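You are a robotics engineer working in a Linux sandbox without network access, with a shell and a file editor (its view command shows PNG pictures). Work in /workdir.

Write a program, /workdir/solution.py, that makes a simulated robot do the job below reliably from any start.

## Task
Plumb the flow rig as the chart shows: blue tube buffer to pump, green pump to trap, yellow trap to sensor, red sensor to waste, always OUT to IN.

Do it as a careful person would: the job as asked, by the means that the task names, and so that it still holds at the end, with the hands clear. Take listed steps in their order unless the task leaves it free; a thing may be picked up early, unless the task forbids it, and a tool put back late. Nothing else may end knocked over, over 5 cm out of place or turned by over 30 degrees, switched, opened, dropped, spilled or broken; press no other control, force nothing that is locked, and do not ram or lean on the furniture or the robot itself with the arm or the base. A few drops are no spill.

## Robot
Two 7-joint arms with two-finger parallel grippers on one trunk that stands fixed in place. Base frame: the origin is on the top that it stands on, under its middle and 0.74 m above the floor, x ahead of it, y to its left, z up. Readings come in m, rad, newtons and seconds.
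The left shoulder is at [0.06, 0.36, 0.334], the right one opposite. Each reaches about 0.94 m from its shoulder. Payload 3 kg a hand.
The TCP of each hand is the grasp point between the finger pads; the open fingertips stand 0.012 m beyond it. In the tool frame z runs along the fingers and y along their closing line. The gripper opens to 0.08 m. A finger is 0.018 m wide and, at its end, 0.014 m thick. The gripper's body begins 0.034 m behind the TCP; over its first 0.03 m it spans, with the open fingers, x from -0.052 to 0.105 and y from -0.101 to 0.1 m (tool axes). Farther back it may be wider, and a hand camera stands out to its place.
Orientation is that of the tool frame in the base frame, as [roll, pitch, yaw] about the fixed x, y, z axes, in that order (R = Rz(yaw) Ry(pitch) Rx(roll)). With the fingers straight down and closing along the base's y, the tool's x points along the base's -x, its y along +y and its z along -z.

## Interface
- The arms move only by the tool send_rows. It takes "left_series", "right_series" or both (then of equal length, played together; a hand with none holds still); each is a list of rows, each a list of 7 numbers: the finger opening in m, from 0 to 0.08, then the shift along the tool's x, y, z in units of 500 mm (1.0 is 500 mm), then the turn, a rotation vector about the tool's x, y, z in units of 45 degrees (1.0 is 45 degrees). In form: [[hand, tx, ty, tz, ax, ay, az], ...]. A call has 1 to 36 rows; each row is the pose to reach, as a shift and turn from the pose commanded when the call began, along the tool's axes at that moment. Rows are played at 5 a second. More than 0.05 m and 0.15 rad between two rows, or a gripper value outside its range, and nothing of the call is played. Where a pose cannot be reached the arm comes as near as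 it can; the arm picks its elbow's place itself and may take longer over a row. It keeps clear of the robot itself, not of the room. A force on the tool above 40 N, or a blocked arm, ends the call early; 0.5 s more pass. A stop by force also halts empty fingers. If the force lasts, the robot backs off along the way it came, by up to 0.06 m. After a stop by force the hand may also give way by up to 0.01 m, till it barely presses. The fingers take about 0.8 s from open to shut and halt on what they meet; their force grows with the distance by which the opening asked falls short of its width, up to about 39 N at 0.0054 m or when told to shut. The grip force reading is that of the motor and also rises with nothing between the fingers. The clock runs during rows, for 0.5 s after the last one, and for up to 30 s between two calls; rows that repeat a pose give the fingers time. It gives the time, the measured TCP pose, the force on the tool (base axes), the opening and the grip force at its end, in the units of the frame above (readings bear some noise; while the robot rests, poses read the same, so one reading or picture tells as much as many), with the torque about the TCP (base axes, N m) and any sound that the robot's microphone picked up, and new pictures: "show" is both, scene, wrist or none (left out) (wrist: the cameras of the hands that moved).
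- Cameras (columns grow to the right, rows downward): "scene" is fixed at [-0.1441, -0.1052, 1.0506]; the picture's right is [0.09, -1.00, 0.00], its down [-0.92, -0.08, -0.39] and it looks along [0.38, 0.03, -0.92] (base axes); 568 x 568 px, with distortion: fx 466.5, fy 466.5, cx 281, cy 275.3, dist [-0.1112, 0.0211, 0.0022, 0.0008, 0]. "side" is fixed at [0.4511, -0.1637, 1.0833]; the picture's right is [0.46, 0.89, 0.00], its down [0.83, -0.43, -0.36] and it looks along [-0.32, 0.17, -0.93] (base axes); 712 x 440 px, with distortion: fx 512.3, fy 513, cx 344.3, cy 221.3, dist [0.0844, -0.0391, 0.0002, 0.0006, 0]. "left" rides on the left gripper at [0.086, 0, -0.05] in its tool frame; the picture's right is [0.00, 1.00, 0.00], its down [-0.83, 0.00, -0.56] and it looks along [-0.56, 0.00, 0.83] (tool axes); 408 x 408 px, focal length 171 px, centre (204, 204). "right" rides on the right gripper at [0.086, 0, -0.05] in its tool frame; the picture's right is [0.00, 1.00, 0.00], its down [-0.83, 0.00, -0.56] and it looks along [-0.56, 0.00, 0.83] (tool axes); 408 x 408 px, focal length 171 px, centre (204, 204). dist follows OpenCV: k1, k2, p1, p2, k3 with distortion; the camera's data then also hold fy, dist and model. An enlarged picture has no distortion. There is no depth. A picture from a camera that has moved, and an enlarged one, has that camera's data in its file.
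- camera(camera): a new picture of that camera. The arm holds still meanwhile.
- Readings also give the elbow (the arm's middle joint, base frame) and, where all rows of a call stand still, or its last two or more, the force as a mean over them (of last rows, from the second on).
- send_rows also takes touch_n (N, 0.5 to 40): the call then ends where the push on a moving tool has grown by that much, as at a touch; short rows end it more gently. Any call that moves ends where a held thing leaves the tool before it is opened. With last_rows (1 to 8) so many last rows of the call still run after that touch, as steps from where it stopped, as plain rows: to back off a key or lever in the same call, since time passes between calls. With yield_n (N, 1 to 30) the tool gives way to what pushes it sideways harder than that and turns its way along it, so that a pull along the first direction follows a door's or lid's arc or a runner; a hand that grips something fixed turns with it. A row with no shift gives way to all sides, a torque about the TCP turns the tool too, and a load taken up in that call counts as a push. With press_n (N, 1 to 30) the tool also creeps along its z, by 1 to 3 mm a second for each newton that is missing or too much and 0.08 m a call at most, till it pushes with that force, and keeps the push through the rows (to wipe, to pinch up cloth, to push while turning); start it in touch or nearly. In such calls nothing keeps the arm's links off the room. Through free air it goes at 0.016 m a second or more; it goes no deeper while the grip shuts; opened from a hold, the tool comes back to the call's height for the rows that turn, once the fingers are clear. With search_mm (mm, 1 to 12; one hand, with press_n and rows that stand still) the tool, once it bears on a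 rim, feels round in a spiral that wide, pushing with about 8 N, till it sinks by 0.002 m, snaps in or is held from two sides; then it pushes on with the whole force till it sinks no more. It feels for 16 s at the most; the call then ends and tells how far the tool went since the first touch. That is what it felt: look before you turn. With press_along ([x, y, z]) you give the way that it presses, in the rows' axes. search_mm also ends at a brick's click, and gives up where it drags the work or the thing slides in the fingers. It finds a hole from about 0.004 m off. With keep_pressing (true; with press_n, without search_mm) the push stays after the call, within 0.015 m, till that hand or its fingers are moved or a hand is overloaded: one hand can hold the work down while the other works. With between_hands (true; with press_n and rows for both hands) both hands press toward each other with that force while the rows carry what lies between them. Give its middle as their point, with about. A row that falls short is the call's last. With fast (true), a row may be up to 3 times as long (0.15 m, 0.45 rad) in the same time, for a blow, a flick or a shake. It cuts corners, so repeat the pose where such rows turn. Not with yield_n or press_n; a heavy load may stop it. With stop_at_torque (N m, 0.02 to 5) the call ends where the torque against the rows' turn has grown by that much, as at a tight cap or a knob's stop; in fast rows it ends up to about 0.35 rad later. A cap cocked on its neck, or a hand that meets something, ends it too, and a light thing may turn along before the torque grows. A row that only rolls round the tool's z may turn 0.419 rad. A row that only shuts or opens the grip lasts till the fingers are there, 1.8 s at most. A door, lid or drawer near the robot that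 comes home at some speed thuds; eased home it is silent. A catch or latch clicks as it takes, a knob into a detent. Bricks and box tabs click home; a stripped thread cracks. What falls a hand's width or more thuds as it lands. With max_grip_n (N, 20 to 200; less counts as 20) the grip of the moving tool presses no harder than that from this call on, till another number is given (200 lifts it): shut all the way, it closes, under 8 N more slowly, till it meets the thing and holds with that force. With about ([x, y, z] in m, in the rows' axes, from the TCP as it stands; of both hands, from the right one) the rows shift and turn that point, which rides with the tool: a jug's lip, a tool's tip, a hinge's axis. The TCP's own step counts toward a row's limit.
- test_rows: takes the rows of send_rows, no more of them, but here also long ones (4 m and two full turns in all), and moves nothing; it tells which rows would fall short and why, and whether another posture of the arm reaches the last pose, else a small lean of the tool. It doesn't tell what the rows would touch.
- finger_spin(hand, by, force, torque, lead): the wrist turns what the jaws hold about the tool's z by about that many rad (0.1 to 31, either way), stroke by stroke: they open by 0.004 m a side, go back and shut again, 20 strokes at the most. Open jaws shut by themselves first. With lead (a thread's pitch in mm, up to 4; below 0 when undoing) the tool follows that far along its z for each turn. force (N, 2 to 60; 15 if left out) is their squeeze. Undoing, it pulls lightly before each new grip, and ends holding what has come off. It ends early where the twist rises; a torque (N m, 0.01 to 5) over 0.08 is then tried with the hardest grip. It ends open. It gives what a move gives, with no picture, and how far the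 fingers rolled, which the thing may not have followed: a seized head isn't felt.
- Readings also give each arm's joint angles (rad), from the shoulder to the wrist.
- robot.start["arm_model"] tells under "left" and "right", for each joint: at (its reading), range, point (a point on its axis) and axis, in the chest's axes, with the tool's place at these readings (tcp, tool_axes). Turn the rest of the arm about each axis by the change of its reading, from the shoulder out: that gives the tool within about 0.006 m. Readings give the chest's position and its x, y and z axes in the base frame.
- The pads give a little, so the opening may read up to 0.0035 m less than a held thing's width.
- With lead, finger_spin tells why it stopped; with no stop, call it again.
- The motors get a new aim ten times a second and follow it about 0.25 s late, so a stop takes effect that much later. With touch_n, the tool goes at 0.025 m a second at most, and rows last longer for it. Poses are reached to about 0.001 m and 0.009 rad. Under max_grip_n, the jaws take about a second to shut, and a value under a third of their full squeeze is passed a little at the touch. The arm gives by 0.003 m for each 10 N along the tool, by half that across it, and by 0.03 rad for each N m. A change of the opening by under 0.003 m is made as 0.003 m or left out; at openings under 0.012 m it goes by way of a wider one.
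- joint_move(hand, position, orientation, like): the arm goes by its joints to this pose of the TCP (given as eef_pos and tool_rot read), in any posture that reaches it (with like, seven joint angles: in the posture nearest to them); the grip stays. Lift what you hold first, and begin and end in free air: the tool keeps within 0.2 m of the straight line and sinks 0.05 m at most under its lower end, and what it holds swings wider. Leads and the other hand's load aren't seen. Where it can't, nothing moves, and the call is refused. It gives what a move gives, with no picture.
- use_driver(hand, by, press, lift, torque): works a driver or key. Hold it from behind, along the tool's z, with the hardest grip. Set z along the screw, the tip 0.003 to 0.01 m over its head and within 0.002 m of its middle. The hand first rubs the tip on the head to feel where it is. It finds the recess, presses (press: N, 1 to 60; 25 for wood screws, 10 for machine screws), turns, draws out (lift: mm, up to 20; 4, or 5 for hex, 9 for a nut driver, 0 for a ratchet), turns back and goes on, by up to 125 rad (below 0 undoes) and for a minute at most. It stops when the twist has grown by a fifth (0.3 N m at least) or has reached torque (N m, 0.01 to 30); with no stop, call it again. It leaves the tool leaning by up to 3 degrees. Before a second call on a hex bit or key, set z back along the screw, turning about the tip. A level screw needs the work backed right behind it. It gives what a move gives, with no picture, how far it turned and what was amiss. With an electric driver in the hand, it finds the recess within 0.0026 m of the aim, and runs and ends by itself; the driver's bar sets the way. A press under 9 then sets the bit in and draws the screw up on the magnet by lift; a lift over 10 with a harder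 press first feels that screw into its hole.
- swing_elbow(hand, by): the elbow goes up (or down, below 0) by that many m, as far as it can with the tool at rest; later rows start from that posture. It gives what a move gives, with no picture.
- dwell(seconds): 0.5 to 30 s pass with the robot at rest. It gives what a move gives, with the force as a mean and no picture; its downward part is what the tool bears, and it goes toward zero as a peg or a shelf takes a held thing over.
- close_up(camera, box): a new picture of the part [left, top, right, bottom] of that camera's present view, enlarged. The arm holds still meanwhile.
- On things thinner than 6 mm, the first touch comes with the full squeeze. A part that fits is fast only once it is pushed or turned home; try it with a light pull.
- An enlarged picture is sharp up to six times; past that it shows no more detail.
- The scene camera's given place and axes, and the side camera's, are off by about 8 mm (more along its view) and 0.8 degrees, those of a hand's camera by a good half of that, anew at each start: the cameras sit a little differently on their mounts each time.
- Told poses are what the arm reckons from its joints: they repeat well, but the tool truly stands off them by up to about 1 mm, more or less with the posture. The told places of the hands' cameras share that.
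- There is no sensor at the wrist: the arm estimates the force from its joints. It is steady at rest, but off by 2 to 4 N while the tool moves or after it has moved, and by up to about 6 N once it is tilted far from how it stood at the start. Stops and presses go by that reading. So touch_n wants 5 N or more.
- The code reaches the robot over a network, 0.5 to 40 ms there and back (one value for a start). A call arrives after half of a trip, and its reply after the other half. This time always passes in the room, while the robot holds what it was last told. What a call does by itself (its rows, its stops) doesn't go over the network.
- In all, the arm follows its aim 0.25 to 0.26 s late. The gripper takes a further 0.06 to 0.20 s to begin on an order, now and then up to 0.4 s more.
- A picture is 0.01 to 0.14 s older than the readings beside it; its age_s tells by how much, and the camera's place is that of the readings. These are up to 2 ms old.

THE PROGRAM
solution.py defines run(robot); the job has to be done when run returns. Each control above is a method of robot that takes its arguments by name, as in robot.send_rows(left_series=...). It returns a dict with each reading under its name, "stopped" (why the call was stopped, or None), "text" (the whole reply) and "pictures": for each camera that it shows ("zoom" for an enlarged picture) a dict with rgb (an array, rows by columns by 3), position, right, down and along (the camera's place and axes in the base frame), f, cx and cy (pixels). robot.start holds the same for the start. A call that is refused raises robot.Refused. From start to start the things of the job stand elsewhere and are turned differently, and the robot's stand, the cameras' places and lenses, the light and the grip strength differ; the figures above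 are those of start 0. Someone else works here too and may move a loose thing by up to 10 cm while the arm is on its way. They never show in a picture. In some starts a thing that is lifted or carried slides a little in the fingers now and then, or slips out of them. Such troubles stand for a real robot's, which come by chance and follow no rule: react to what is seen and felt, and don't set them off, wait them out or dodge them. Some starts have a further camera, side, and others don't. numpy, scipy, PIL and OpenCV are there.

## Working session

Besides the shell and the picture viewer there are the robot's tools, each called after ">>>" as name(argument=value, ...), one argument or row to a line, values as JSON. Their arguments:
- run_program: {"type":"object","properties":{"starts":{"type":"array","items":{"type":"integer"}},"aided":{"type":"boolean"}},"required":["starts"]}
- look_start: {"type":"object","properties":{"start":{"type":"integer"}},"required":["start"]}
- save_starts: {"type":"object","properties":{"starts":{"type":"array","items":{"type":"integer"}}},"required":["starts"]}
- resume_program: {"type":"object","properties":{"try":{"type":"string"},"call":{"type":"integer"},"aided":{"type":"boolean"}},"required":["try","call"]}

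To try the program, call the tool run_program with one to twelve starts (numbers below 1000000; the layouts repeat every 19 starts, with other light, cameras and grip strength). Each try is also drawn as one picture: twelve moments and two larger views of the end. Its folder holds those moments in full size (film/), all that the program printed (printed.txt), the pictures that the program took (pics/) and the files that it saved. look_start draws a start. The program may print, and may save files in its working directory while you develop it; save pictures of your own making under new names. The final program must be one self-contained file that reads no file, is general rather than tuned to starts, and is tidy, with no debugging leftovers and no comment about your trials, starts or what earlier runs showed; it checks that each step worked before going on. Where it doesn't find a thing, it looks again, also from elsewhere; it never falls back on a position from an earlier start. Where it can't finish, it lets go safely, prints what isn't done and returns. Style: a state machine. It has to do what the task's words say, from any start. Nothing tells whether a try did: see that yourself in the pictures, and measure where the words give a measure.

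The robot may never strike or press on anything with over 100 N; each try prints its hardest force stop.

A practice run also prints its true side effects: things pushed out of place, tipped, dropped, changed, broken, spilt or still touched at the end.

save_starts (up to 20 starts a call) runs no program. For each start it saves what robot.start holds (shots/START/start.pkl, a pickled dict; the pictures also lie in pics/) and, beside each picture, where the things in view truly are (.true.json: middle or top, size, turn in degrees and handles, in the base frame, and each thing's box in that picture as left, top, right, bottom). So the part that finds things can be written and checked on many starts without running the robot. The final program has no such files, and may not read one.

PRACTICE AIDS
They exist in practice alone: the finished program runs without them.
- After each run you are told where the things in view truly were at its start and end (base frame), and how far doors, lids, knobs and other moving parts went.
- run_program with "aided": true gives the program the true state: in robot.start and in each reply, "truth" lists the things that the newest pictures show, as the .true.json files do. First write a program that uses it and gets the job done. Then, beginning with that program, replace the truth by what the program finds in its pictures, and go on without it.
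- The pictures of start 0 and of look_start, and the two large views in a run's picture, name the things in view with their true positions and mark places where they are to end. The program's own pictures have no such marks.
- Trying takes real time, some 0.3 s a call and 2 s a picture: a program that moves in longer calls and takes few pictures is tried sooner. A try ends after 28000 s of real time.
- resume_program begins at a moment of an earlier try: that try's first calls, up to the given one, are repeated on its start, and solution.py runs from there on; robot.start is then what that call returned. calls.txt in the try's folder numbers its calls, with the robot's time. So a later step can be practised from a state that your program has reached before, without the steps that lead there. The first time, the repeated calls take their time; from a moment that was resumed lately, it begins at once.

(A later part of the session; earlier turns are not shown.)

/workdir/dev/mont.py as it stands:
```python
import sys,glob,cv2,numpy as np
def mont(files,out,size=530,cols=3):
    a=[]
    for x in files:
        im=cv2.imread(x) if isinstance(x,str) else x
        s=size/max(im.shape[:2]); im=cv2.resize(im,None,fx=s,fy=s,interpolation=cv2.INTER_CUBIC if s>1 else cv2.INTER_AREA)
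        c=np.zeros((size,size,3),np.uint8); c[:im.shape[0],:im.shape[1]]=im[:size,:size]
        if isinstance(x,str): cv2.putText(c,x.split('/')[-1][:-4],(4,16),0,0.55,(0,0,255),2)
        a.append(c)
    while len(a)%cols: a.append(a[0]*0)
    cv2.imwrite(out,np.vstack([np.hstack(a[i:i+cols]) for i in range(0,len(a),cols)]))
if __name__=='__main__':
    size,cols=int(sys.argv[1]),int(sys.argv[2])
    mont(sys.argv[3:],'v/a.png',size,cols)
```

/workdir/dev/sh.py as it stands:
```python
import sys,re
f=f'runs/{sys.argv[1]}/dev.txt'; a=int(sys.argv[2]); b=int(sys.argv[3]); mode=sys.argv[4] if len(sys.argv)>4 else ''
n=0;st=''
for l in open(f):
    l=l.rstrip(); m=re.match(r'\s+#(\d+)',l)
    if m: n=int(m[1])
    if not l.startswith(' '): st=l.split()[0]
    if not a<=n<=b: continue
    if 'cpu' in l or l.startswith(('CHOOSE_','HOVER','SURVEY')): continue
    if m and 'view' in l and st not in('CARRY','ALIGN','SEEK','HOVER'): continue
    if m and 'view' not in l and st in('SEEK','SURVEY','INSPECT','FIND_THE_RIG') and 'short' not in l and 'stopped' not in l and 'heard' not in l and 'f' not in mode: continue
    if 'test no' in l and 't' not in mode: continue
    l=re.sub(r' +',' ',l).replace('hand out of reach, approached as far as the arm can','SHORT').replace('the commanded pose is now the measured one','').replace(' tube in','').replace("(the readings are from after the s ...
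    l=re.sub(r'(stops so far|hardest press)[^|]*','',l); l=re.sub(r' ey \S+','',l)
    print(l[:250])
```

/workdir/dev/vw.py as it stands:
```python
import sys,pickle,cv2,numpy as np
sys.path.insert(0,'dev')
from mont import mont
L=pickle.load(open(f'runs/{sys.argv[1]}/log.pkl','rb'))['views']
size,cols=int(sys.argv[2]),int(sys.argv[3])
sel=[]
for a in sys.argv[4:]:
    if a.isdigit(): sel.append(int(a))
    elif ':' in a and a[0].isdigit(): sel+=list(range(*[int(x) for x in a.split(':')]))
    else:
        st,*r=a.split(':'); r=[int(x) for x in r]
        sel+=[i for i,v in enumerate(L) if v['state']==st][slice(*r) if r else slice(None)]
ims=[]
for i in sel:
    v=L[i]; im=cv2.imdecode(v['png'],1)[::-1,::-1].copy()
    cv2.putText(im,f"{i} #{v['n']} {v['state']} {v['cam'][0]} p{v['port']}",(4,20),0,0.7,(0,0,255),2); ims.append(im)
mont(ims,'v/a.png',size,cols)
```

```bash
        return sorted(options, key=lambda option: option.cost)

    def lay_out(self):
        """Lay the connector in a free place before the rig, pointing at it, for a better grip."""
        arm, effort = self.arm, self.effort
        chosen = self.first_in_reach(self.laying_places(), lambda pose: pose.shifted(0.025 * UP))
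        if chosen is None:
            effort.bad_grips.append(self.grip.pose.position)
            effort.stuck = {arm.name}
            self.put_down()
            return self.seek
        self.target = chosen.connector.centre
        effort.used_spots.append(self.target)
        self.travel(chosen.pose.shifted(0.025 * UP), step=0.025)
        if not self.holding():
            raise Setback("the connector slipped out")
        arm.feel_to(chosen.pose)
        carry_on = self.grip.on_collar and self.can_plug(arm) and effort.looks < MOST_LOOKS
        self.let_go()
        return self.survey if carry_on and not arm.twisted else self.seek

    # --- plugging it --------------------------------------------------------------------------

    def plug_pose(self, gap, roll):
        """The hand's pose that holds the nose that gap before the port.

        The nose points up a little, as the push bends the wrist the other way. A second push with
        the same grip aims higher, in case the connector has sagged in the fingers."""
        tip = self.rig.mouth(self.effort.port) - gap * self.rig.inward
        aimed = Pose(tip + 0.003 * (self.effort.presses % 2) * UP, attitude(self.rig.yaw, 2, roll))
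        return aimed.shifted(-NOSE[1] * aimed.axes[:, 0]) @ self.grip.held.inverse()

    def carry(self):
        """Bring the connector before its port and check that it is the right one."""
        arm, effort = self.arm, self.effort
        for roll in arm.side * np.array([0, 8, -8, 15, -15, 22, -22]):
            before, home = self.plug_pose(0.012, roll), self.plug_pose(-0.011, roll)
            way = (self.rig.clearance(home.place(HAND_BODY), self.plugged) > 0.002
                   and self.route(before, home))
            if way:
                break
        else:
            effort.too_short = {arm.name} if self.can_plug(self.other_arm()) else set()
            return self.lay_out
        arm.move(*way, step=0.025)
        if not self.holding():
            raise Setback("the connector slipped out")
        if arm.miss(before) > 0.006:
            raise Setback("the hand doesn't get to the port")
        held = arm.pose @ self.grip.held
        view = arm.look(around(held.position, 0.014, 0.014))
        span = np.linspace(-0.004, 0.004, 9)
        face = held.place(grid([COLLAR[0]], span, span)[0])
        if view.sample(view.paints[effort.port.colour], face).mean() < 0.15:
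            return self.lay_out
        arm.move(self.plug_pose(0.004, roll), step=0.005)
        return self.press

    def press(self):
        """Press the connector in, feeling for the hole and if need be rocking it, till it snaps."""
        arm, effort, inward = self.arm, self.effort, self.rig.inward
        snapped = arm.push([arm.pose] * 3, inward, search_mm=5)
        if not snapped and self.holding():
            mouth = Pose(self.rig.mouth(effort.port), self.rig.axes)
            hand = mouth.inverse() @ arm.pose
            turns = [(0, 0)] * 3 + [(0, 2), (0, 4), (0, 6), (0, 8), (0, 8), (3, 6), (3, 3), (0, 3),
                                    (-3, 3), (-3, 0), (0, -2), (0, -4), (0, -4), (0, -1)]
            snapped = arm.push([mouth @ Pose(np.zeros(3), attitude(*turn)) @ hand for turn in turns],
                               inward)
        if snapped:
            self.plugged.add(effort.port)
            self.verified = False
            self.let_go()
            return self.choose_port
        effort.presses += 1
        arm.move(arm.pose.shifted(-0.02 * inward), step=0.005)
        if not self.holding():
            raise Setback("the connector slipped out")
        return self.carry if effort.presses % 2 else self.lay_out

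    # --- checking and ending ------------------------------------------------------------------

    def inspect(self):
        """Look at every port; those whose collar doesn't meet the panel are to be done again."""
        self.inspections += 1
        for arm in self.arms:
            arm.heard_pop = False
        arm, unseen = self.arm, set(self.plugged)
        arm.opening = 0.08
        if arm.twisted:
            self.come_up()
        for y in -arm.side * np.array([0.17, 0.0, -0.17, 0.1, -0.1]):
            seats = {port: self.rig.seat(port) for port in unseen
                     if abs(self.rig.port_y(port) - y) < 0.13}
            if not seats:
                continue
            place = self.rig.to_base([-0.05, y, 0.15])
            place[1] = arm.side * np.clip(arm.side * place[1], -0.18, 0.08)
            self.travel(Pose(place, tool_axes(self.rig.yaw, -5.0)))
            view = arm.look(np.concatenate([around(seat.centre, 0.03) for seat in seats.values()]))
            for port, seat in seats.items():
                seen = fit_connector([view], port.colour, seat, (0.004, 0.001, 0.0001, 2, 1))
                if seen.quality > 0.6 and (seat.centre - seen.centre) @ self.rig.inward < 0.0025:
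                    unseen.discard(port)
        self.plugged -= unseen
        self.verified = True
        return self.choose_port

    def recover(self):
        """After a setback: put down what is held, get the hand clear and look afresh."""
        arm = self.arm
        if arm is None:
            return self.clear_the_way if self.setbacks < MOST_SETBACKS else None
        if self.holding() and self.failed_state in (self.take, self.carry, self.press):
            return self.lay_out
        if self.failed_state != self.recover and arm.opening < 0.08:
            self.put_down()
        else:
            self.grip = None
            arm.set_opening(max(arm.opening, 0.025))
            shifts = ([0.0, 0.0, 0.03], [0.0, -0.04 * np.sign(arm.pose.position[1]), 0.0],
                      [0.02, 0.0, 0.02], [-0.02, 0.0, 0.02])
            goal = arm.pose.shifted(shifts[self.setbacks % len(shifts)])
            if self.room(goal) > min(0.005, self.room(arm.pose)):
                arm.move(goal, step=0.015)
        if self.setbacks >= MOST_SETBACKS:
            return self.finish
        if any(arm.rig is None for arm in self.arms):
            return self.find_the_rig
        return self.seek if self.effort and self.effort.port not in self.plugged else self.choose_port

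    def finish(self):
        self.put_arm_away()
        return None


def run(robot):
    Plumber(robot).run()
E
python3 - <<'E'
s=open('/workdir/dev/wrap.py').read()
s=s.replace("""'q3', r[h + '_joint angles'][2], 'ey',""","""'q', np.round(r[h + '_joint angles'], 1), 'ey',""")
s=s.replace("r = f(**kw); s.n += 1","r = f(**kw); s.n += 1\n            if r.get('time_s', 0) > _LIMIT: raise RuntimeError('dev time limit')\n            s.t = r.get('time_s', 0)")
s=s.replace("_PL = [None]","_PL = [None]; _LIMIT = 800")
s=s.replace("print(_tb.format_exc()[-900:])","print(_tb.format_exc()[-500:] if 'dev time' not in _tb.format_exc() else 'DEV LIMIT')")
s=s.replace("{'seek': 's', 'take'","{'seek': 's', 'survey': 'v', 'take'")
s=s.replace("_LOG['events'].append((name, self.effort and PORTS.index(self.effort.port), self.robot.n))\n        r = f(self)","n0 = self.robot.n\n        try: r = f(self)\n        except (Setback, self.robot.Refused) as e: _say('  SETBACK', e); raise\n        finally: _LOG['events'].append((name, self.effort and PORTS.index(self.effort.port), n0))")
s=s.replace("_say('      test no:', r['text'][28:130])","_say('      test no:', r['text'][28:130])")
open('/workdir/dev/wrap.py','w').write(s)
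E
sh dev/build.sh; awk 'length>100{print FILENAME": "FNR}' dev/clean.py; python3 -m pyflakes dev/clean.py 2>&1 | head
```

```text
1366 solution.py
dev/clean.py: 1217
dev/clean.py: 1279
python3.13: No module named pyflakes
```

>>> run_program(
  starts=[0,3],
  aided=true,
)

```text
start 0: the program ran to its end; ended at 802 s after 791 calls; force stops 0; side effects: rig green tube is still touched; picture: runs/015_start0/film.png
truly, at the start (base frame, m): yellow tube middle [0.148, 0.188, 0.003]; yellow connector middle [0.249, 0.223, 0.007], turned -84.0 degrees; yellow connector middle [0.254, 0.173, 0.007], turned -84.0 degrees; red tube middle [0.149, 0.017, 0.003]; red connector middle [0.247, 0.064, 0.007], turned -75.0 degrees; red connector middle [0.253, 0.018, 0.007], turned -75.0 degrees; blue tube middle [0.14, -0.062, 0.003]; blue connector middle [0.248, -0.047, 0.007], turned -92.0 degrees; blue connector middle [0.239, -0.093, 0.007], turned -94.0 degrees; green tube middle [0.035, -0.101, 0.004]; green connector middle [0.134, -0.059, 0.007], turned -80.0 degrees; green connector middle [0.141, -0.112, 0.007], turned -82.0 degrees; plumbing chart middle [0.519, 0.045, 0.133], turned -86.0 degrees
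truly, at the end (base frame, m): yellow tube middle [0.176, 0.006, 0.026]; yellow connector middle [0.269, 0.086, 0.047], turned -90.0 degrees; yellow connector middle [0.268, -0.086, 0.046], turned -90.0 degrees; red tube middle [0.13, 0.041, 0.003]; red connector middle [0.238, 0.068, 0.007], turned -86.0 degrees; red connector middle [0.229, 0.014, 0.007], turned -89.0 degrees; blue tube middle [0.157, 0.188, 0.016]; blue connector middle [0.269, 0.224, 0.047], turned -90.0 degrees; blue connector middle [0.235, 0.118, 0.012], turned -87.0 degrees; green tube middle [0.178, 0.052, 0.019]; green connector middle [0.267, 0.138, 0.047], turned -90.0 degrees; green connector middle [0.268, -0.026, 0.046], turned -88.0 degrees; plumbing chart middle [0.519, 0.045, 0.133], turned -86.0 degrees
DEV LIMIT
0:svtP 1:svtPPLsvsvtLvtLvtLvtLvtLvtLvtLvtLvtLvtLvtLvtLvtLvtLs 2:svtLvtP 3:svtP 4:svsvtsvtLsvtP 5:svtLsvtP 6: 7:svtLsvt

start 3: the program ran to its end; ended at 806 s after 909 calls; force stops 0; side effects: rig yellow tube b is still touched; picture: runs/015_start3/film.png
truly, at the start (base frame, m): yellow tube middle [0.054, 0.146, 0.005]; yellow connector middle [0.151, 0.167, 0.007], turned -99.0 degrees; yellow connector middle [0.164, 0.122, 0.007], turned -92.0 degrees; red tube middle [0.124, 0.156, 0.003]; red connector middle [0.218, 0.208, 0.007], turned -74.0 degrees; red connector middle [0.23, 0.159, 0.007], turned -75.0 degrees; blue tube middle [0.139, -0.094, 0.003]; blue connector middle [0.225, -0.03, 0.007], turned -67.0 degrees; blue connector middle [0.244, -0.076, 0.007], turned -67.0 degrees; green tube middle [0.085, -0.156, 0.004]; green connector middle [0.17, -0.092, 0.007], turned -67.0 degrees; green connector middle [0.19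, -0.138, 0.007], turned -66.0 degrees; plumbing chart middle [0.511, 0.031, 0.133], turned -93.0 degrees
truly, at the end (base frame, m): yellow tube middle [0.132, 0.03, 0.026]; yellow connector middle [0.133, 0.17, 0.007], turned -26.0 degrees; yellow connector middle [0.265, -0.036, 0.045], turned 91.0 degrees; red tube middle [0.121, 0.158, 0.003]; red connector middle [0.216, 0.208, 0.007], turned -75.0 degrees; red connector middle [0.227, 0.161, 0.007], turned -76.0 degrees; blue tube middle [0.161, 0.084, 0.015]; blue connector middle [0.248, 0.147, 0.007], turned -69.0 degrees; blue connector middle [0.268, 0.076, 0.046], turned -90.0 degrees; green tube middle [0.174, 0.106, 0.025]; green connector middle [0.269, 0.188, 0.047], turned -89.0 degrees; green connector middle [0.269, 0.024, 0.047], turned -91.0 degrees; plumbing chart middle [0.511, 0.031, 0.133], turned -93.0 degrees
lay_out: stopped in row 2 (right hand): the arm was blocked (arm near the robot's body); the commanded pose is now the measured one
recover: stopped in row 2 (right hand): the arm was blocked (arm near the robot's body); the commanded pose is now the measured one
DEV LIMIT
0:svtL!!svtLsvtLsvtLsvtLsvtLsvtLsvtLsvtLsvtLsvtLsvtLsvtLsvsvtsvs 1:svtP 2:svtPPLsvtP 3:svtLsvtP 4: 5:svsvtLsvsvtLsvtLvtP 6: 7:
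```

```bash
cd /workdir; sed -i "s/l=re.sub(r' ey \\\\S+','',l)/l=re.sub(r' ey \\\\S+','',l); l=l if 'q' in mode else re.sub(r' q \\\\[[^]]*\\\\]','',l)/" dev/sh.py; python3 dev/sh.py 015_start0 30 190 t | cut -c1-220
```

```text
 rig [ 0.28 0. -0.0001 0.0027] [ 0.0007 0.0005 0.0017 -0.0053 0.0061 0.0014]
 rig [ 0.2804 -0.0008 -0.0007 -0.2119] [ 0.0048 0. -0.0119 -0.0002 0.0075 -0.0052]
SEEK blue BUFFER OUT right
 #40 view 10
 target [ 0.2437 -0.07 0.0058]
 conn [ 0.2487 -0.0474 0.0065] -2 0 0.93
 conn [ 0.2402 -0.0935 0.0065] -4 0 0.92
 true [0.248, -0.047, 0.007] -2.0 0
 true [0.239, -0.093, 0.007] -4.0 0
 grip [ 0.2417 -0.0472 0.0155] [-2. 26. -0.] spot -0.007 open 0.021 cost 0.05 plug
 #52 53.0 r p [ 0.2233 -0.0467 0.0517] [-2.2 25.7 -0.1] F [-0.9, 0.4, 2.4] w 0.0211
 #53 view 14
 fit blue [-0.6 0.1 -0. ] -0.1 0.86
TAKE blue BUFFER OUT right
 #54 55.6 r T p [ 0.2417 -0.0467 0.015 ] [-2.1 25.7 -0.1] F [-0.8, 0.5, 0.8] w 0.0211
 #55 57.0 r p [ 0.2416 -0.0468 0.015 ] [-2.2 26.2 0. ] F [1.4, 0.7, 2.0] w 0.0116
 #56 58.5 r p [ 0.2317 -0.0468 0.0369] [-2.1 26.1 0.1] F [-0.9, 1.7, -0.7] w 0.0116
CARRY blue BUFFER OUT right
 #58 62.3 r p [0.24 0.2231 0.0534] [-0.2 27.7 0. ] F [0.8, 1.3, -0.7] w 0.0116
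 #59 view 15
 #60 63.7 r p [0.2492 0.224 0.0543] [-0.2 28.2 0. ] F [0.1, 1.0, -0.1] w 0.0116
PRESS blue BUFFER OUT right
 #61 68.6 r P p [0.2634 0.2232 0.0548] [-0. 26.2 -0.1] F [-0.9, 1.9, -0.9] w 0.0116 the right went: [0.0073, -0.0001, 0.0009] | heard: snap | stopped in row 3 (right hand): it sank and bears again, or is held from two si
 #62 69.7 r p [0.2633 0.2233 0.0547] [-0. 26.2 -0.1] F [0.0, 2.4, -0.8] w 0.0226
 #63 71.1 r p [0.2529 0.2232 0.0765] [-0. 26.2 -0.1] F [0.7, 3.7, 0.2] w 0.0226
SEEK blue PUMP IN right
 #69 view 16
 target [ 0.1983 -0.0369 0.0058]
 conn [ 0.1981 -0.0373 0.0065] -61 0 0.92
 true [0.269, 0.224, 0.047] 0.0 0
 true [0.197, -0.037, 0.007] -61.0 -2
 grip [ 0.1948 -0.0311 0.0155] [-41. 18. -0.] spot -0.007 open 0.028 cost 0.67 plug
 #81 87.8 r p [ 0.1861 -0.0234 0.0537] [-41.4 18.1 0.2] F [-0.6, 1.4, -0.2] w 0.0288
 #82 view 20
 fit blue [-0.3 0.2 -0. ] -0.9 0.85
TAKE blue PUMP IN right
 #83 90.3 r T p [ 0.1944 -0.0306 0.0155] [-41.4 18.1 0.2] F [-0.5, 1.6, 0.0] w 0.0288
 #84 91.6 r p [ 0.1943 -0.0308 0.0154] [-41.3 17.9 -0.1] F [-1.1, 2.6, 0.7] w 0.0118
 #85 93.0 r p [ 0.1893 -0.0261 0.038 ] [-41.3 17.9 -0.1] F [-0.8, 0.7, -0.3] w 0.0118
CARRY blue PUMP IN right
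 #87 95.8 r p [0.2401 0.0257 0.0544] [-0.1 19.8 0. ] F [-0.7, 0.9, 1.3] w 0.0114
 #88 view 21
 #89 97.2 r p [0.2474 0.0253 0.0542] [-0.1 19.8 0. ] F [-1.6, 0.7, 0.4] w 0.0114
PRESS blue PUMP IN right
 #90 104.2 r P p [0.2579 0.025 0.0461] [-0.2 15.7 -0.6] F [-4.9, 1.4, -4.0] w 0.0116 the right went: [0.0062, 0.0003, -0.0079] | stopped in row 3 (right hand): it sank and bears again, or is held from two sides; 
 #91 108.1 r P p [0.2609 0.0251 0.0445] [ 0.5 14.7 -0.9] F [-26.3, 1.0, -8.5] w 0.0118
 #92 110.1 r p [0.2502 0.0255 0.0479] [-0.3 14.8 -0.4] F [0.1, -1.1, -0.3] w 0.0118
CARRY blue PUMP IN right
 #94 111.9 r p [0.2393 0.0255 0.0568] [-0. 20.1 -0.1] F [0.7, 1.6, 0.5] w 0.0116
 #95 view 22
 #96 113.3 r p [0.2483 0.0248 0.0572] [-0.2 19.8 -0.2] F [0.1, 0.0, 0.0] w 0.0116
PRESS blue PUMP IN right
 #97 131.2 r P p [0.2591 0.0229 0.0616] [ 0.1 19.8 -0.1] F [-8.2, 4.1, -0.4] w 0.0116 the right went: [0.0, -0.0023, 0.0049]
 #98 135.2 r P p [0.2677 0.0224 0.0597] [ 0.4 18. -0.5] F [-29.9, 3.0, -6.4] w 0.0118
 #99 137.1 r p [0.2573 0.0219 0.0618] [-0.2 18.8 -0.3] F [-0.4, 2.1, 0.9] w 0.0118
LAY_OUT blue PUMP IN right
 #102 139.8 r p [0.2236 0.1048 0.0407] [-0.1 17.9 -0. ] F [1.1, 1.4, 1.7] w 0.0118
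 #103 141.1 r T p [0.2243 0.1054 0.0364] [-0.1 18. 0.1] F [2.5, 2.7, 4.6] w 0.0118 stopped in row 4 (right hand): the force on the tool changed by as much as was asked; the commanded pose now lies on the row's line, as f
 #104 143.1 r p [0.2246 0.1059 0.0369] [ 0. 17.9 -0.1] F [-1.2, 0.7, -1.1] w 0.0228
 #105 144.4 r p [0.2158 0.1045 0.0574] [ 0. 17.9 -0.1] F [-0.6, 2.6, -0.6] w 0.0228
SEEK blue PUMP IN right
 #111 view 23
 target [0.2324 0.1202 0.0058]
 conn [0.2306 0.1155 0.0179] 49 39 0.8
 true [0.269, 0.224, 0.047] 0.0 0
 true [0.23, 0.117, 0.02] 23.0 43
 grip [0.2252 0.1093 0.0203] [29. 30. 0.] spot -0.011 open 0.028 cost 2.2
 #123 160.8 r p [0.2072 0.0994 0.0545] [29.2 30. 0. ] F [1.3, 1.4, 1.0] w 0.0289
 #124 view 27
 fit blue [1.5 1.9 2. ] 0.9 0.91
SEEK blue PUMP IN right
 #130 view 28
 target [0.2312 0.1154 0.0058]
 conn [0.2305 0.1155 0.0182] 49 38 0.8
 true [0.269, 0.224, 0.047] 0.0 0
 true [0.23, 0.117, 0.02] 23.0 43
 grip [0.225 0.1093 0.0208] [29. 30. 0.] spot -0.011 open 0.028 cost 2.2
 #142 177.0 r p [0.2082 0.0998 0.0552] [28.9 30.3 0. ] F [1.2, 1.1, 1.3] w 0.0283
 #143 view 32
 fit blue [1.4 1.5 1.6] 0.7 0.91
TAKE blue PUMP IN right
 #144 179.5 r T p [0.2249 0.1103 0.0207] [28.7 29.9 0.2] F [0.1, 1.8, 0.9] w 0.0283
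 #145 180.6 r p [0.2248 0.1094 0.0206] [28.7 29.9 0.2] F [-1.6, 1.4, -0.1] w 0.0117
 #146 182.2 r p [0.2147 0.1036 0.0409] [28.7 29.9 0.2] F [-1.1, 0.7, -0.7] w 0.0116
LAY_OUT blue PUMP IN right
 #149 185.4 r p [0.2242 0.135 0.0408] [-0.3 3.9 0. ] F [-0.7, 0.2, 0.0] w 0.0117
 #150 187.3 r T p [0.225 0.1359 0.0213] [-0.3 3.8 0.1] F [-0.6, 1.6, 2.7] w 0.0116 stopped in row 7 (right hand): the force on the tool changed by as much as was asked; the commanded pose now lies on the row's line, as f
 #151 188.5 r p [0.2249 0.1357 0.02 ] [-0.3 3.8 0. ] F [-0.5, 0.4, 0.4] w 0.0226
 #152 190.1 r p [0.2226 0.1354 0.0437] [-0.3 3.8 0. ] F [-1.2, 1.5, -2.3] w 0.0226
 conn [0.2295 0.138 0.0197] 12 43 0.86
 true [0.269, 0.224, 0.047] 0.0 0
 true [0.229, 0.139, 0.021] -3.0 47
 grip [0.2245 0.1369 0.0219] [12. 13. 0.] spot -0.007 open 0.021 cost 1.5
 #164 199.4 r p [0.2166 0.1354 0.0615] [11.8 13. -0.1] F [0.1, 3.4, 1.7] w 0.0215
 #165 view 36
 fit blue [0.9 0.5 0.9] 1.6 0.92
TAKE blue PUMP IN right
 #166 202.1 r T p [0.2245 0.1371 0.0216] [11.8 13. -0.1] F [1.3, 2.0, -0.6] w 0.0215
 #167 203.2 r p [0.2245 0.1371 0.0215] [11.8 13. -0.1] F [1.3, 2.0, -0.6] w 0.0118
 #168 204.6 r p [0.2188 0.1358 0.0449] [11.8 13. -0.1] F [0.9, 1.2, 0.6] w 0.0118
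LAY_OUT blue PUMP IN right
 #171 207.6 r p [0.1923 0.1202 0.0402] [ 0.1 -17.5 0.3] F [-0.3, 0.4, 0.5] w 0.0118
 #172 209.6 r T p [0.1927 0.12 0.0148] [ 0.1 -18. 0.2] F [0.6, 1.5, -0.7] w 0.0118
 #173 210.7 r p [0.1927 0.1201 0.0148] [ -0.1 -18. -0.4] F [-1.6, 1.7, 0.9] w 0.0228
 #174 212.1 r p [0.2001 0.1196 0.0375] [ -0.1 -18. -0.4] F [-0.1, 0.5, -2.3] w 0.0228
 conn [0.1932 0.1187 0.016 ] -5 36 0.86
 true [0.269, 0.224, 0.047] 0.0 0
 true [0.193, 0.119, 0.018] -19.0 38
 grip [0.1875 0.1192 0.0189] [-5. 13. -0.] spot -0.007 open 0.021 cost 1.5
 #186 221.1 r p [0.1782 0.1195 0.0584] [-4.9 12.9 0.1] F [-1.1, 1.8, -0.4] w 0.021
 #187 view 40
 fit blue [1.4 0.1 1. ] 1.9 0.92
TAKE blue PUMP IN right
 #188 223.8 r T p [0.1881 0.1194 0.0189] [-4.9 12.9 0.1] F [-2.0, 1.7, -1.1] w 0.021
 #189 224.9 r p [0.1881 0.1194 0.0189] [-4.9 12.9 0.1] F [-2.0, 1.7, -1.0] w 0.0117
 #190 226.4 r p [0.1826 0.12 0.042 ] [-4.9 12.9 0.1] F [-0.2, -0.6, -0.9] w 0.0117
LAY_OUT blue PUMP IN rightTraceback (most recent call last):
  File "/workdir/dev/sh.py", line 7, in <module>
    if not l.startswith(' '): st=l.split()[0]
                                 ~~~~~~~~~^^^
IndexError: list index out of range
```

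```bash
cd /workdir; sed -i 's/if not l.startswith(. .): st=l.split()\[0\]/if l and not l.startswith(" "): st=l.split()[0]/' dev/sh.py; python3 dev/vw.py 015_start0 400 4 16 17 20 21 22 23 24 25 26 27 33 36
```

```text
(no output)
```

View /workdir/v/a.png

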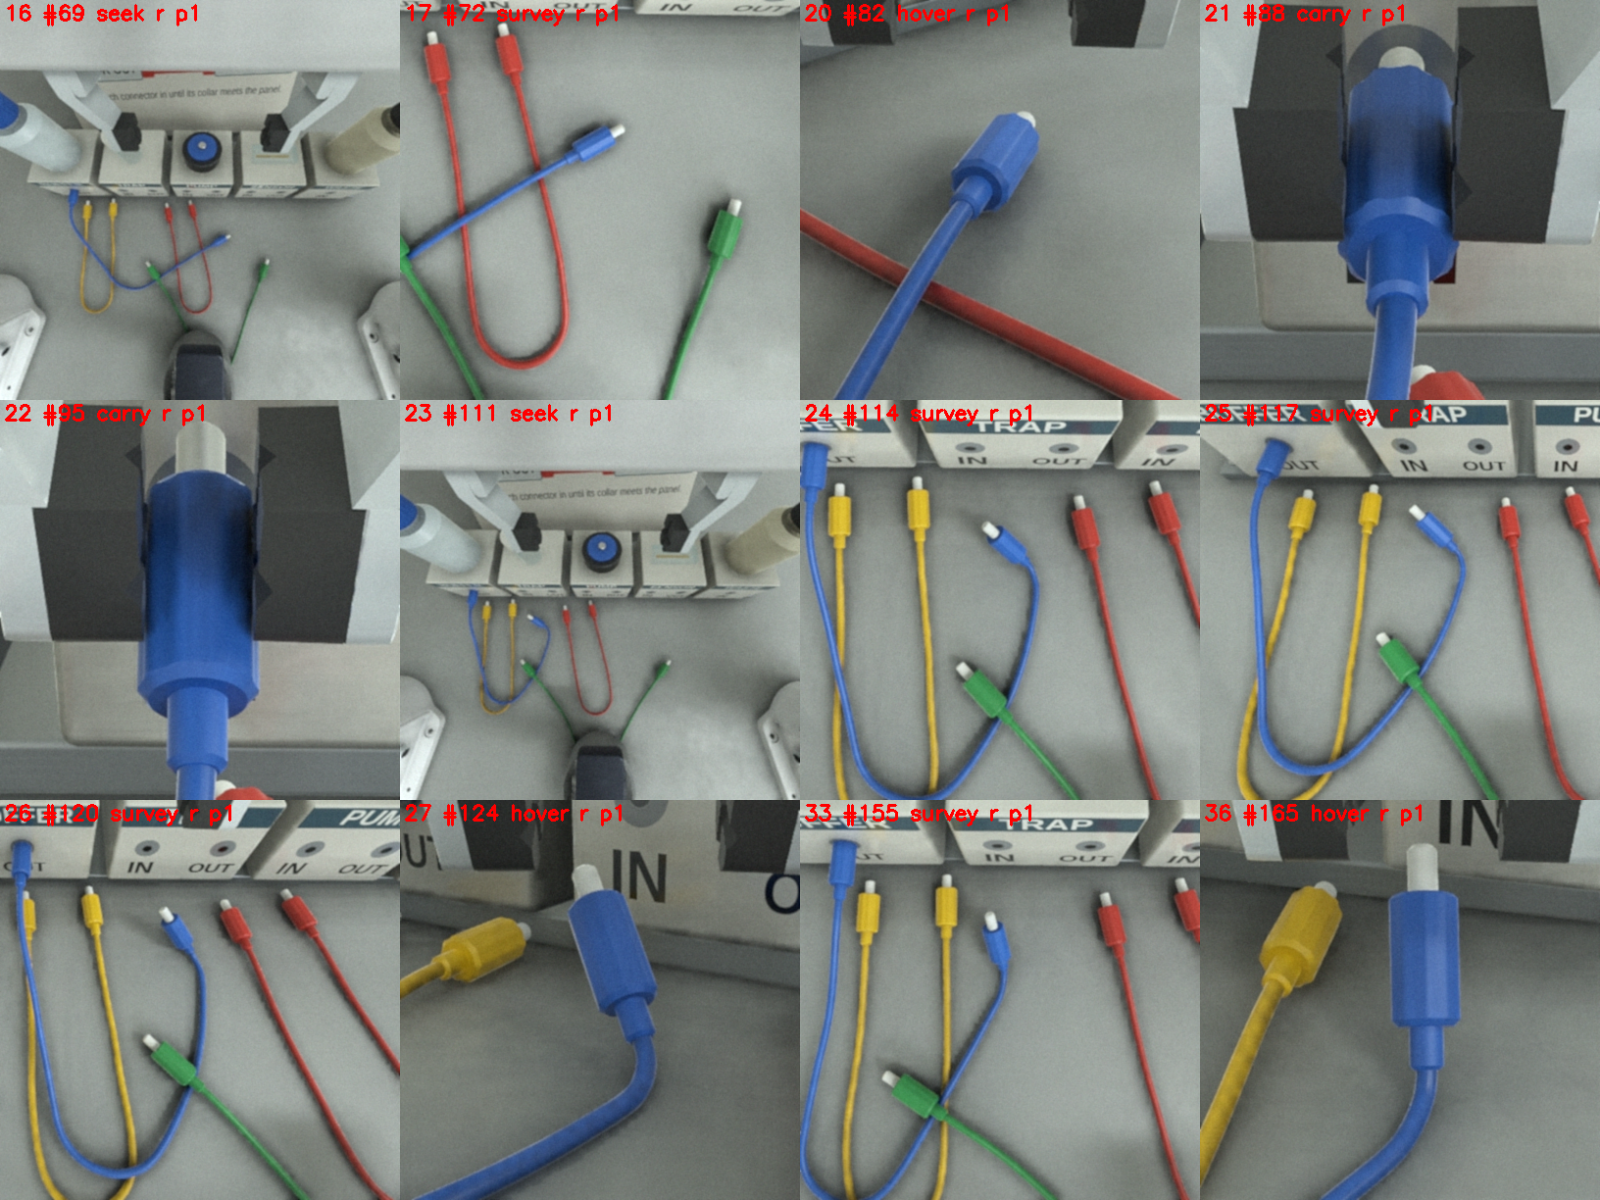

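```bash
cd /workdir; python3 dev/sh.py 015_start3 35 125 tq | cut -c1-230
```

```text
 rig [ 0.2794 0.0506 -0. 0.0164] [ 0.003 0.0012 -0.01 0.0041 -0.0036 -0.0017]
 rig [ 0.2804 0.0505 -0.0001 -0.0895] [-0.0018 0.0059 -0.0052 0.004 0.0084 0.008 ]
SEEK blue BUFFER OUT right
 #40 view 10
 target [ 0.2354 -0.0536 0.0064]
 conn [ 0.2262 -0.0301 0.0065] 23 0 0.94
 conn [ 0.2453 -0.0764 0.0065] 23 0 0.92
 true [0.225, -0.03, 0.007] 23.0 0
 true [0.244, -0.076, 0.007] 23.0 0
 grip [ 0.2197 -0.0328 0.0155] [23. 26. 0.] spot -0.007 open 0.021 cost 0.05 plug
 #52 55.0 r p [ 0.2037 -0.0396 0.0505] [22.8 25.8 -0.2] F [1.7, 1.9, 0.2] w 0.0204 q [ 2.1 0.4 -0.6 2.9 0.5 -0.4 0.7]
 #53 view 14
 fit blue [0.6 1.3 0. ] -0.2 0.86
TAKE blue BUFFER OUT right
 #54 57.4 r T p [ 0.2196 -0.0331 0.016 ] [22.5 26.1 0.4] F [1.1, 0.1, -0.3] w 0.0204 q [ 1.9 0.6 -0.5 2.9 0.3 -0.5 0.8]
 #55 58.5 r p [ 0.2196 -0.0331 0.016 ] [22.5 26.1 0.4] F [1.0, 0.0, -0.4] w 0.0116 q [ 1.9 0.6 -0.5 2.9 0.3 -0.5 0.8]
 #56 59.9 r p [ 0.2102 -0.0374 0.0373] [22.5 26.1 0.4] F [0.3, 0.6, -1.1] w 0.0116 q [ 2. 0.5 -0.5 2.9 0.4 -0.4 0.8]
CARRY blue BUFFER OUT right
 test no: row 2, 3, 4 (row 2: the arm would meet the robot's body; short by 0.017 m and 0.017 rad; no clear pos
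 test no: row 3, 4, 5 (row 3: the arm would meet the robot's body; short by 0.021 m and 0.035 rad; no clear pos
 test no: row 2, 3, 4 (row 2: the arm would meet the other arm; short by 0.028 m and 0.035 rad; no clear postur
 test no: row 3, 4, 5 (row 3: the arm would meet the other arm; short by 0.03 m and 0.052 rad; no clear posture
 test no: row 2, 3, 4 (row 2: the arm would meet the robot's body; short by 0.014 m and 0.017 rad; another post
 test no: row 3, 4 (row 3: the arm would meet the robot's body; short by 0.019 m and 0.035 rad; another posture
 test no: row 2, 3, 4 (row 2: the arm would meet the robot's body; short by 0.047 m and 0.07 rad; no clear post
 test no: row 3, 4, 5 (row 3: the arm would meet the other arm; short by 0.051 m and 0.087 rad; no clear postur
 test no: row 2, 3 (row 2: the arm would meet the robot's body; short by 0.011 m and 0.017 rad; another posture
 test no: row 3, 4, 5 (row 3: the arm would meet the robot's body; short by 0.022 m and 0.035 rad; another post
 test no: row 2, 3, 4 (row 2: the arm would meet the other arm; short by 0.068 m and 0.122 rad; no clear postur
 test no: row 3, 4, 5 (row 3: the arm would meet the other arm; short by 0.064 m and 0.14 rad; no clear posture
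 test no: row 2, 3 (row 2: the arm would meet the robot's body; short by 0.008 m and 0.017 rad; another posture
 test no: row 3, 4 (row 3: the arm would meet the robot's body; short by 0.01 m and 0.017 rad; another posture
LAY_OUT blue BUFFER OUT right
 #73 63.8 r p [0.2228 0.0302 0.0407] [-0.1 26. 0.4] F [-0.2, 0.3, -0.7] w 0.0116 q [ 2.3 0.6 -0.9 2.7 0.3 0. 1.3]
 #74 65.2 r T p [0.2235 0.03 0.0266] [-0.1 26. 0.4] F [-0.7, 1.0, -0.4] w 0.0116 q [ 2.3 0.7 -0.8 2.7 0.3 -0. 1.3] | stopped in row 5 (right hand): the arm was blocked (arm near the robot's body); 
 #75 66.3 r p [0.2235 0.03 0.0266] [-0.1 26. 0.4] F [-0.8, 1.0, -0.3] w 0.0225 q [ 2.3 0.7 -0.8 2.7 0.3 -0. 1.3] 
 #76 67.1 r p [0.2234 0.0302 0.0266] [-0.1 26. 0.4] F [1.0, 2.2, 0.1] w 0.0225 q [ 2.3 0.7 -0.8 2.7 0.3 -0. 1.3] | stopped in row 2 (right hand): the arm was blocked (arm near the robot's body); 
 SETBACK stopped in row 2 (right hand): the arm was blocked (arm near the robot's body); 
RECOVER blue BUFFER OUT right
 #77 68.2 r p [0.2234 0.0301 0.0266] [-0.1 26. 0.4] F [1.1, 2.3, 0.0] w 0.0336 q [ 2.3 0.7 -0.8 2.7 0.3 -0. 1.3] 
 #78 69.1 r p [0.2227 0.0298 0.0285] [-0.1 26.1 0.4] F [0.8, 1.7, 0.0] w 0.0336 q [ 2.3 0.7 -0.8 2.7 0.3 0. 1.3] | stopped in row 2 (right hand): the arm was blocked (arm near the robot's body); 
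 SETBACK stopped in row 2 (right hand): the arm was blocked (arm near the robot's body); 
RECOVER blue BUFFER OUT right
 #79 70.0 r p [0.2226 0.0297 0.0285] [-0.1 26. 0.4] F [0.7, 1.9, -0.1] w 0.0336 q [ 2.3 0.7 -0.8 2.7 0.3 0. 1.3] 
 #80 71.4 r p [0.2424 0.0299 0.0483] [-0.1 26. 0.4] F [-0.3, 0.9, -1.2] w 0.0336 q [ 2.3 0.6 -0.9 2.7 0.3 0. 1.3] 
SEEK blue BUFFER OUT right
 #86 view 15
 target [0.2332 0.0322 0.0064]
 conn [0.2331 0.0329 0.0065] 22 0 0.92
 conn [ 0.256 -0.0787 0.0065] 5 0 0.92
 true [0.232, 0.033, 0.007] 22.0 0
 true [0.255, -0.078, 0.007] 6.0 0
 grip [0.2266 0.0303 0.0155] [22. 26. -0.] spot -0.007 open 0.021 cost 0.05 plug
 #98 88.9 r p [0.2113 0.024 0.0524] [22. 26. -0.2] F [1.2, 0.5, 0.8] w 0.0213 q [ 2.3 0.6 -1.1 2.7 -1. -0.2 2.1] 
 #99 view 19
 fit blue [-0.4 0.8 -0. ] 0.2 0.85
TAKE blue BUFFER OUT right
 #100 91.6 r T p [0.2265 0.0295 0.0153] [22.5 26.1 -0.3] F [1.9, -0.8, -0.2] w 0.0213 q [ 2.2 0.8 -1. 2.7 -0.7 -0.3 1.8] 
 #101 92.7 r p [0.2264 0.0295 0.0153] [22.5 26.1 -0.3] F [2.1, -1.1, -0.2] w 0.0115 q [ 2.2 0.8 -1. 2.7 -0.7 -0.3 1.8] 
 #102 94.0 r p [0.2171 0.0256 0.0369] [22.5 26.1 -0.3] F [-0.6, 1.4, -1.2] w 0.0115 q [ 2.3 0.7 -1. 2.7 -0.7 -0.3 1.7] 
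CARRY blue BUFFER OUT right
 test no: row 2, 3, 4 (row 2: the arm would meet the robot's body; short by 0.016 m and 0.017 rad; no clear pos
 test no: row 3, 4, 5 (row 3: the arm would meet the robot's body; short by 0.019 m and 0.035 rad; no clear pos
 test no: row 2, 3, 4 (row 2: the arm would meet the other arm; short by 0.026 m and 0.035 rad; no clear postur
 test no: row 3, 4, 5 (row 3: the arm would meet the other arm; short by 0.03 m and 0.052 rad; no clear posture
 test no: row 2, 3, 4 (row 2: the arm would meet the robot's body; short by 0.014 m and 0.017 rad; another post
 test no: row 3, 4 (row 3: the arm would meet the robot's body; short by 0.016 m and 0.017 rad; another posture
 test no: row 2, 3, 4 (row 2: the arm would meet the other arm; short by 0.045 m and 0.087 rad; no clear postur
 test no: row 3, 4, 5 (row 3: the arm would meet the other arm; short by 0.049 m and 0.087 rad; no clear postur
 test no: row 2, 3 (row 2: the arm would meet the robot's body; short by 0.011 m and 0.017 rad; another posture
 test no: row 3, 4 (row 3: the arm would meet the robot's body; short by 0.013 m and 0.017 rad; another posture
 test no: row 2, 3, 4 (row 2: the arm would meet the other arm; short by 0.059 m and 0.122 rad; no clear postur
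 test no: row 3, 4, 5 (row 3: the arm would meet the other arm; short by 0.063 m and 0.14 rad; no clear posture
 test no: row 2, 3 (row 2: the arm would meet the robot's body; short by 0.008 m and 0.017 rad; another posture
 test no: row 3, 4 (row 3: the arm would meet the robot's body; short by 0.009 m and 0.017 rad; another posture
LAY_OUT blue BUFFER OUT right
 #119 97.5 r p [0.2225 0.0901 0.0405] [ 0.4 26. -0.5] F [0.3, 0.8, -0.7] w 0.0115 q [ 2.1 0.6 -0.8 2.5 -0.3 0.2 1.7] 
 #120 99.2 r T p [0.2228 0.0902 0.0161] [ 0.2 26. 0. ] F [-0.2, -0.7, 0.6] w 0.0115 q [ 2.1 0.7 -0.7 2.5 -0.3 0.1 1.7] 
 #121 100.4 r p [0.2228 0.0902 0.0161] [ 0.2 26. 0. ] F [-0.3, -0.8, 0.6] w 0.0225 q [ 2.1 0.7 -0.7 2.5 -0.3 0.1 1.7] 
 #122 101.7 r p [0.2129 0.09 0.037 ] [ 0.2 26. 0. ] F [0.4, 1.4, 1.8] w 0.0225 q [ 2.2 0.6 -0.8 2.5 -0.3 0.2 1.8] 
SEEK blue BUFFER OUT right
```

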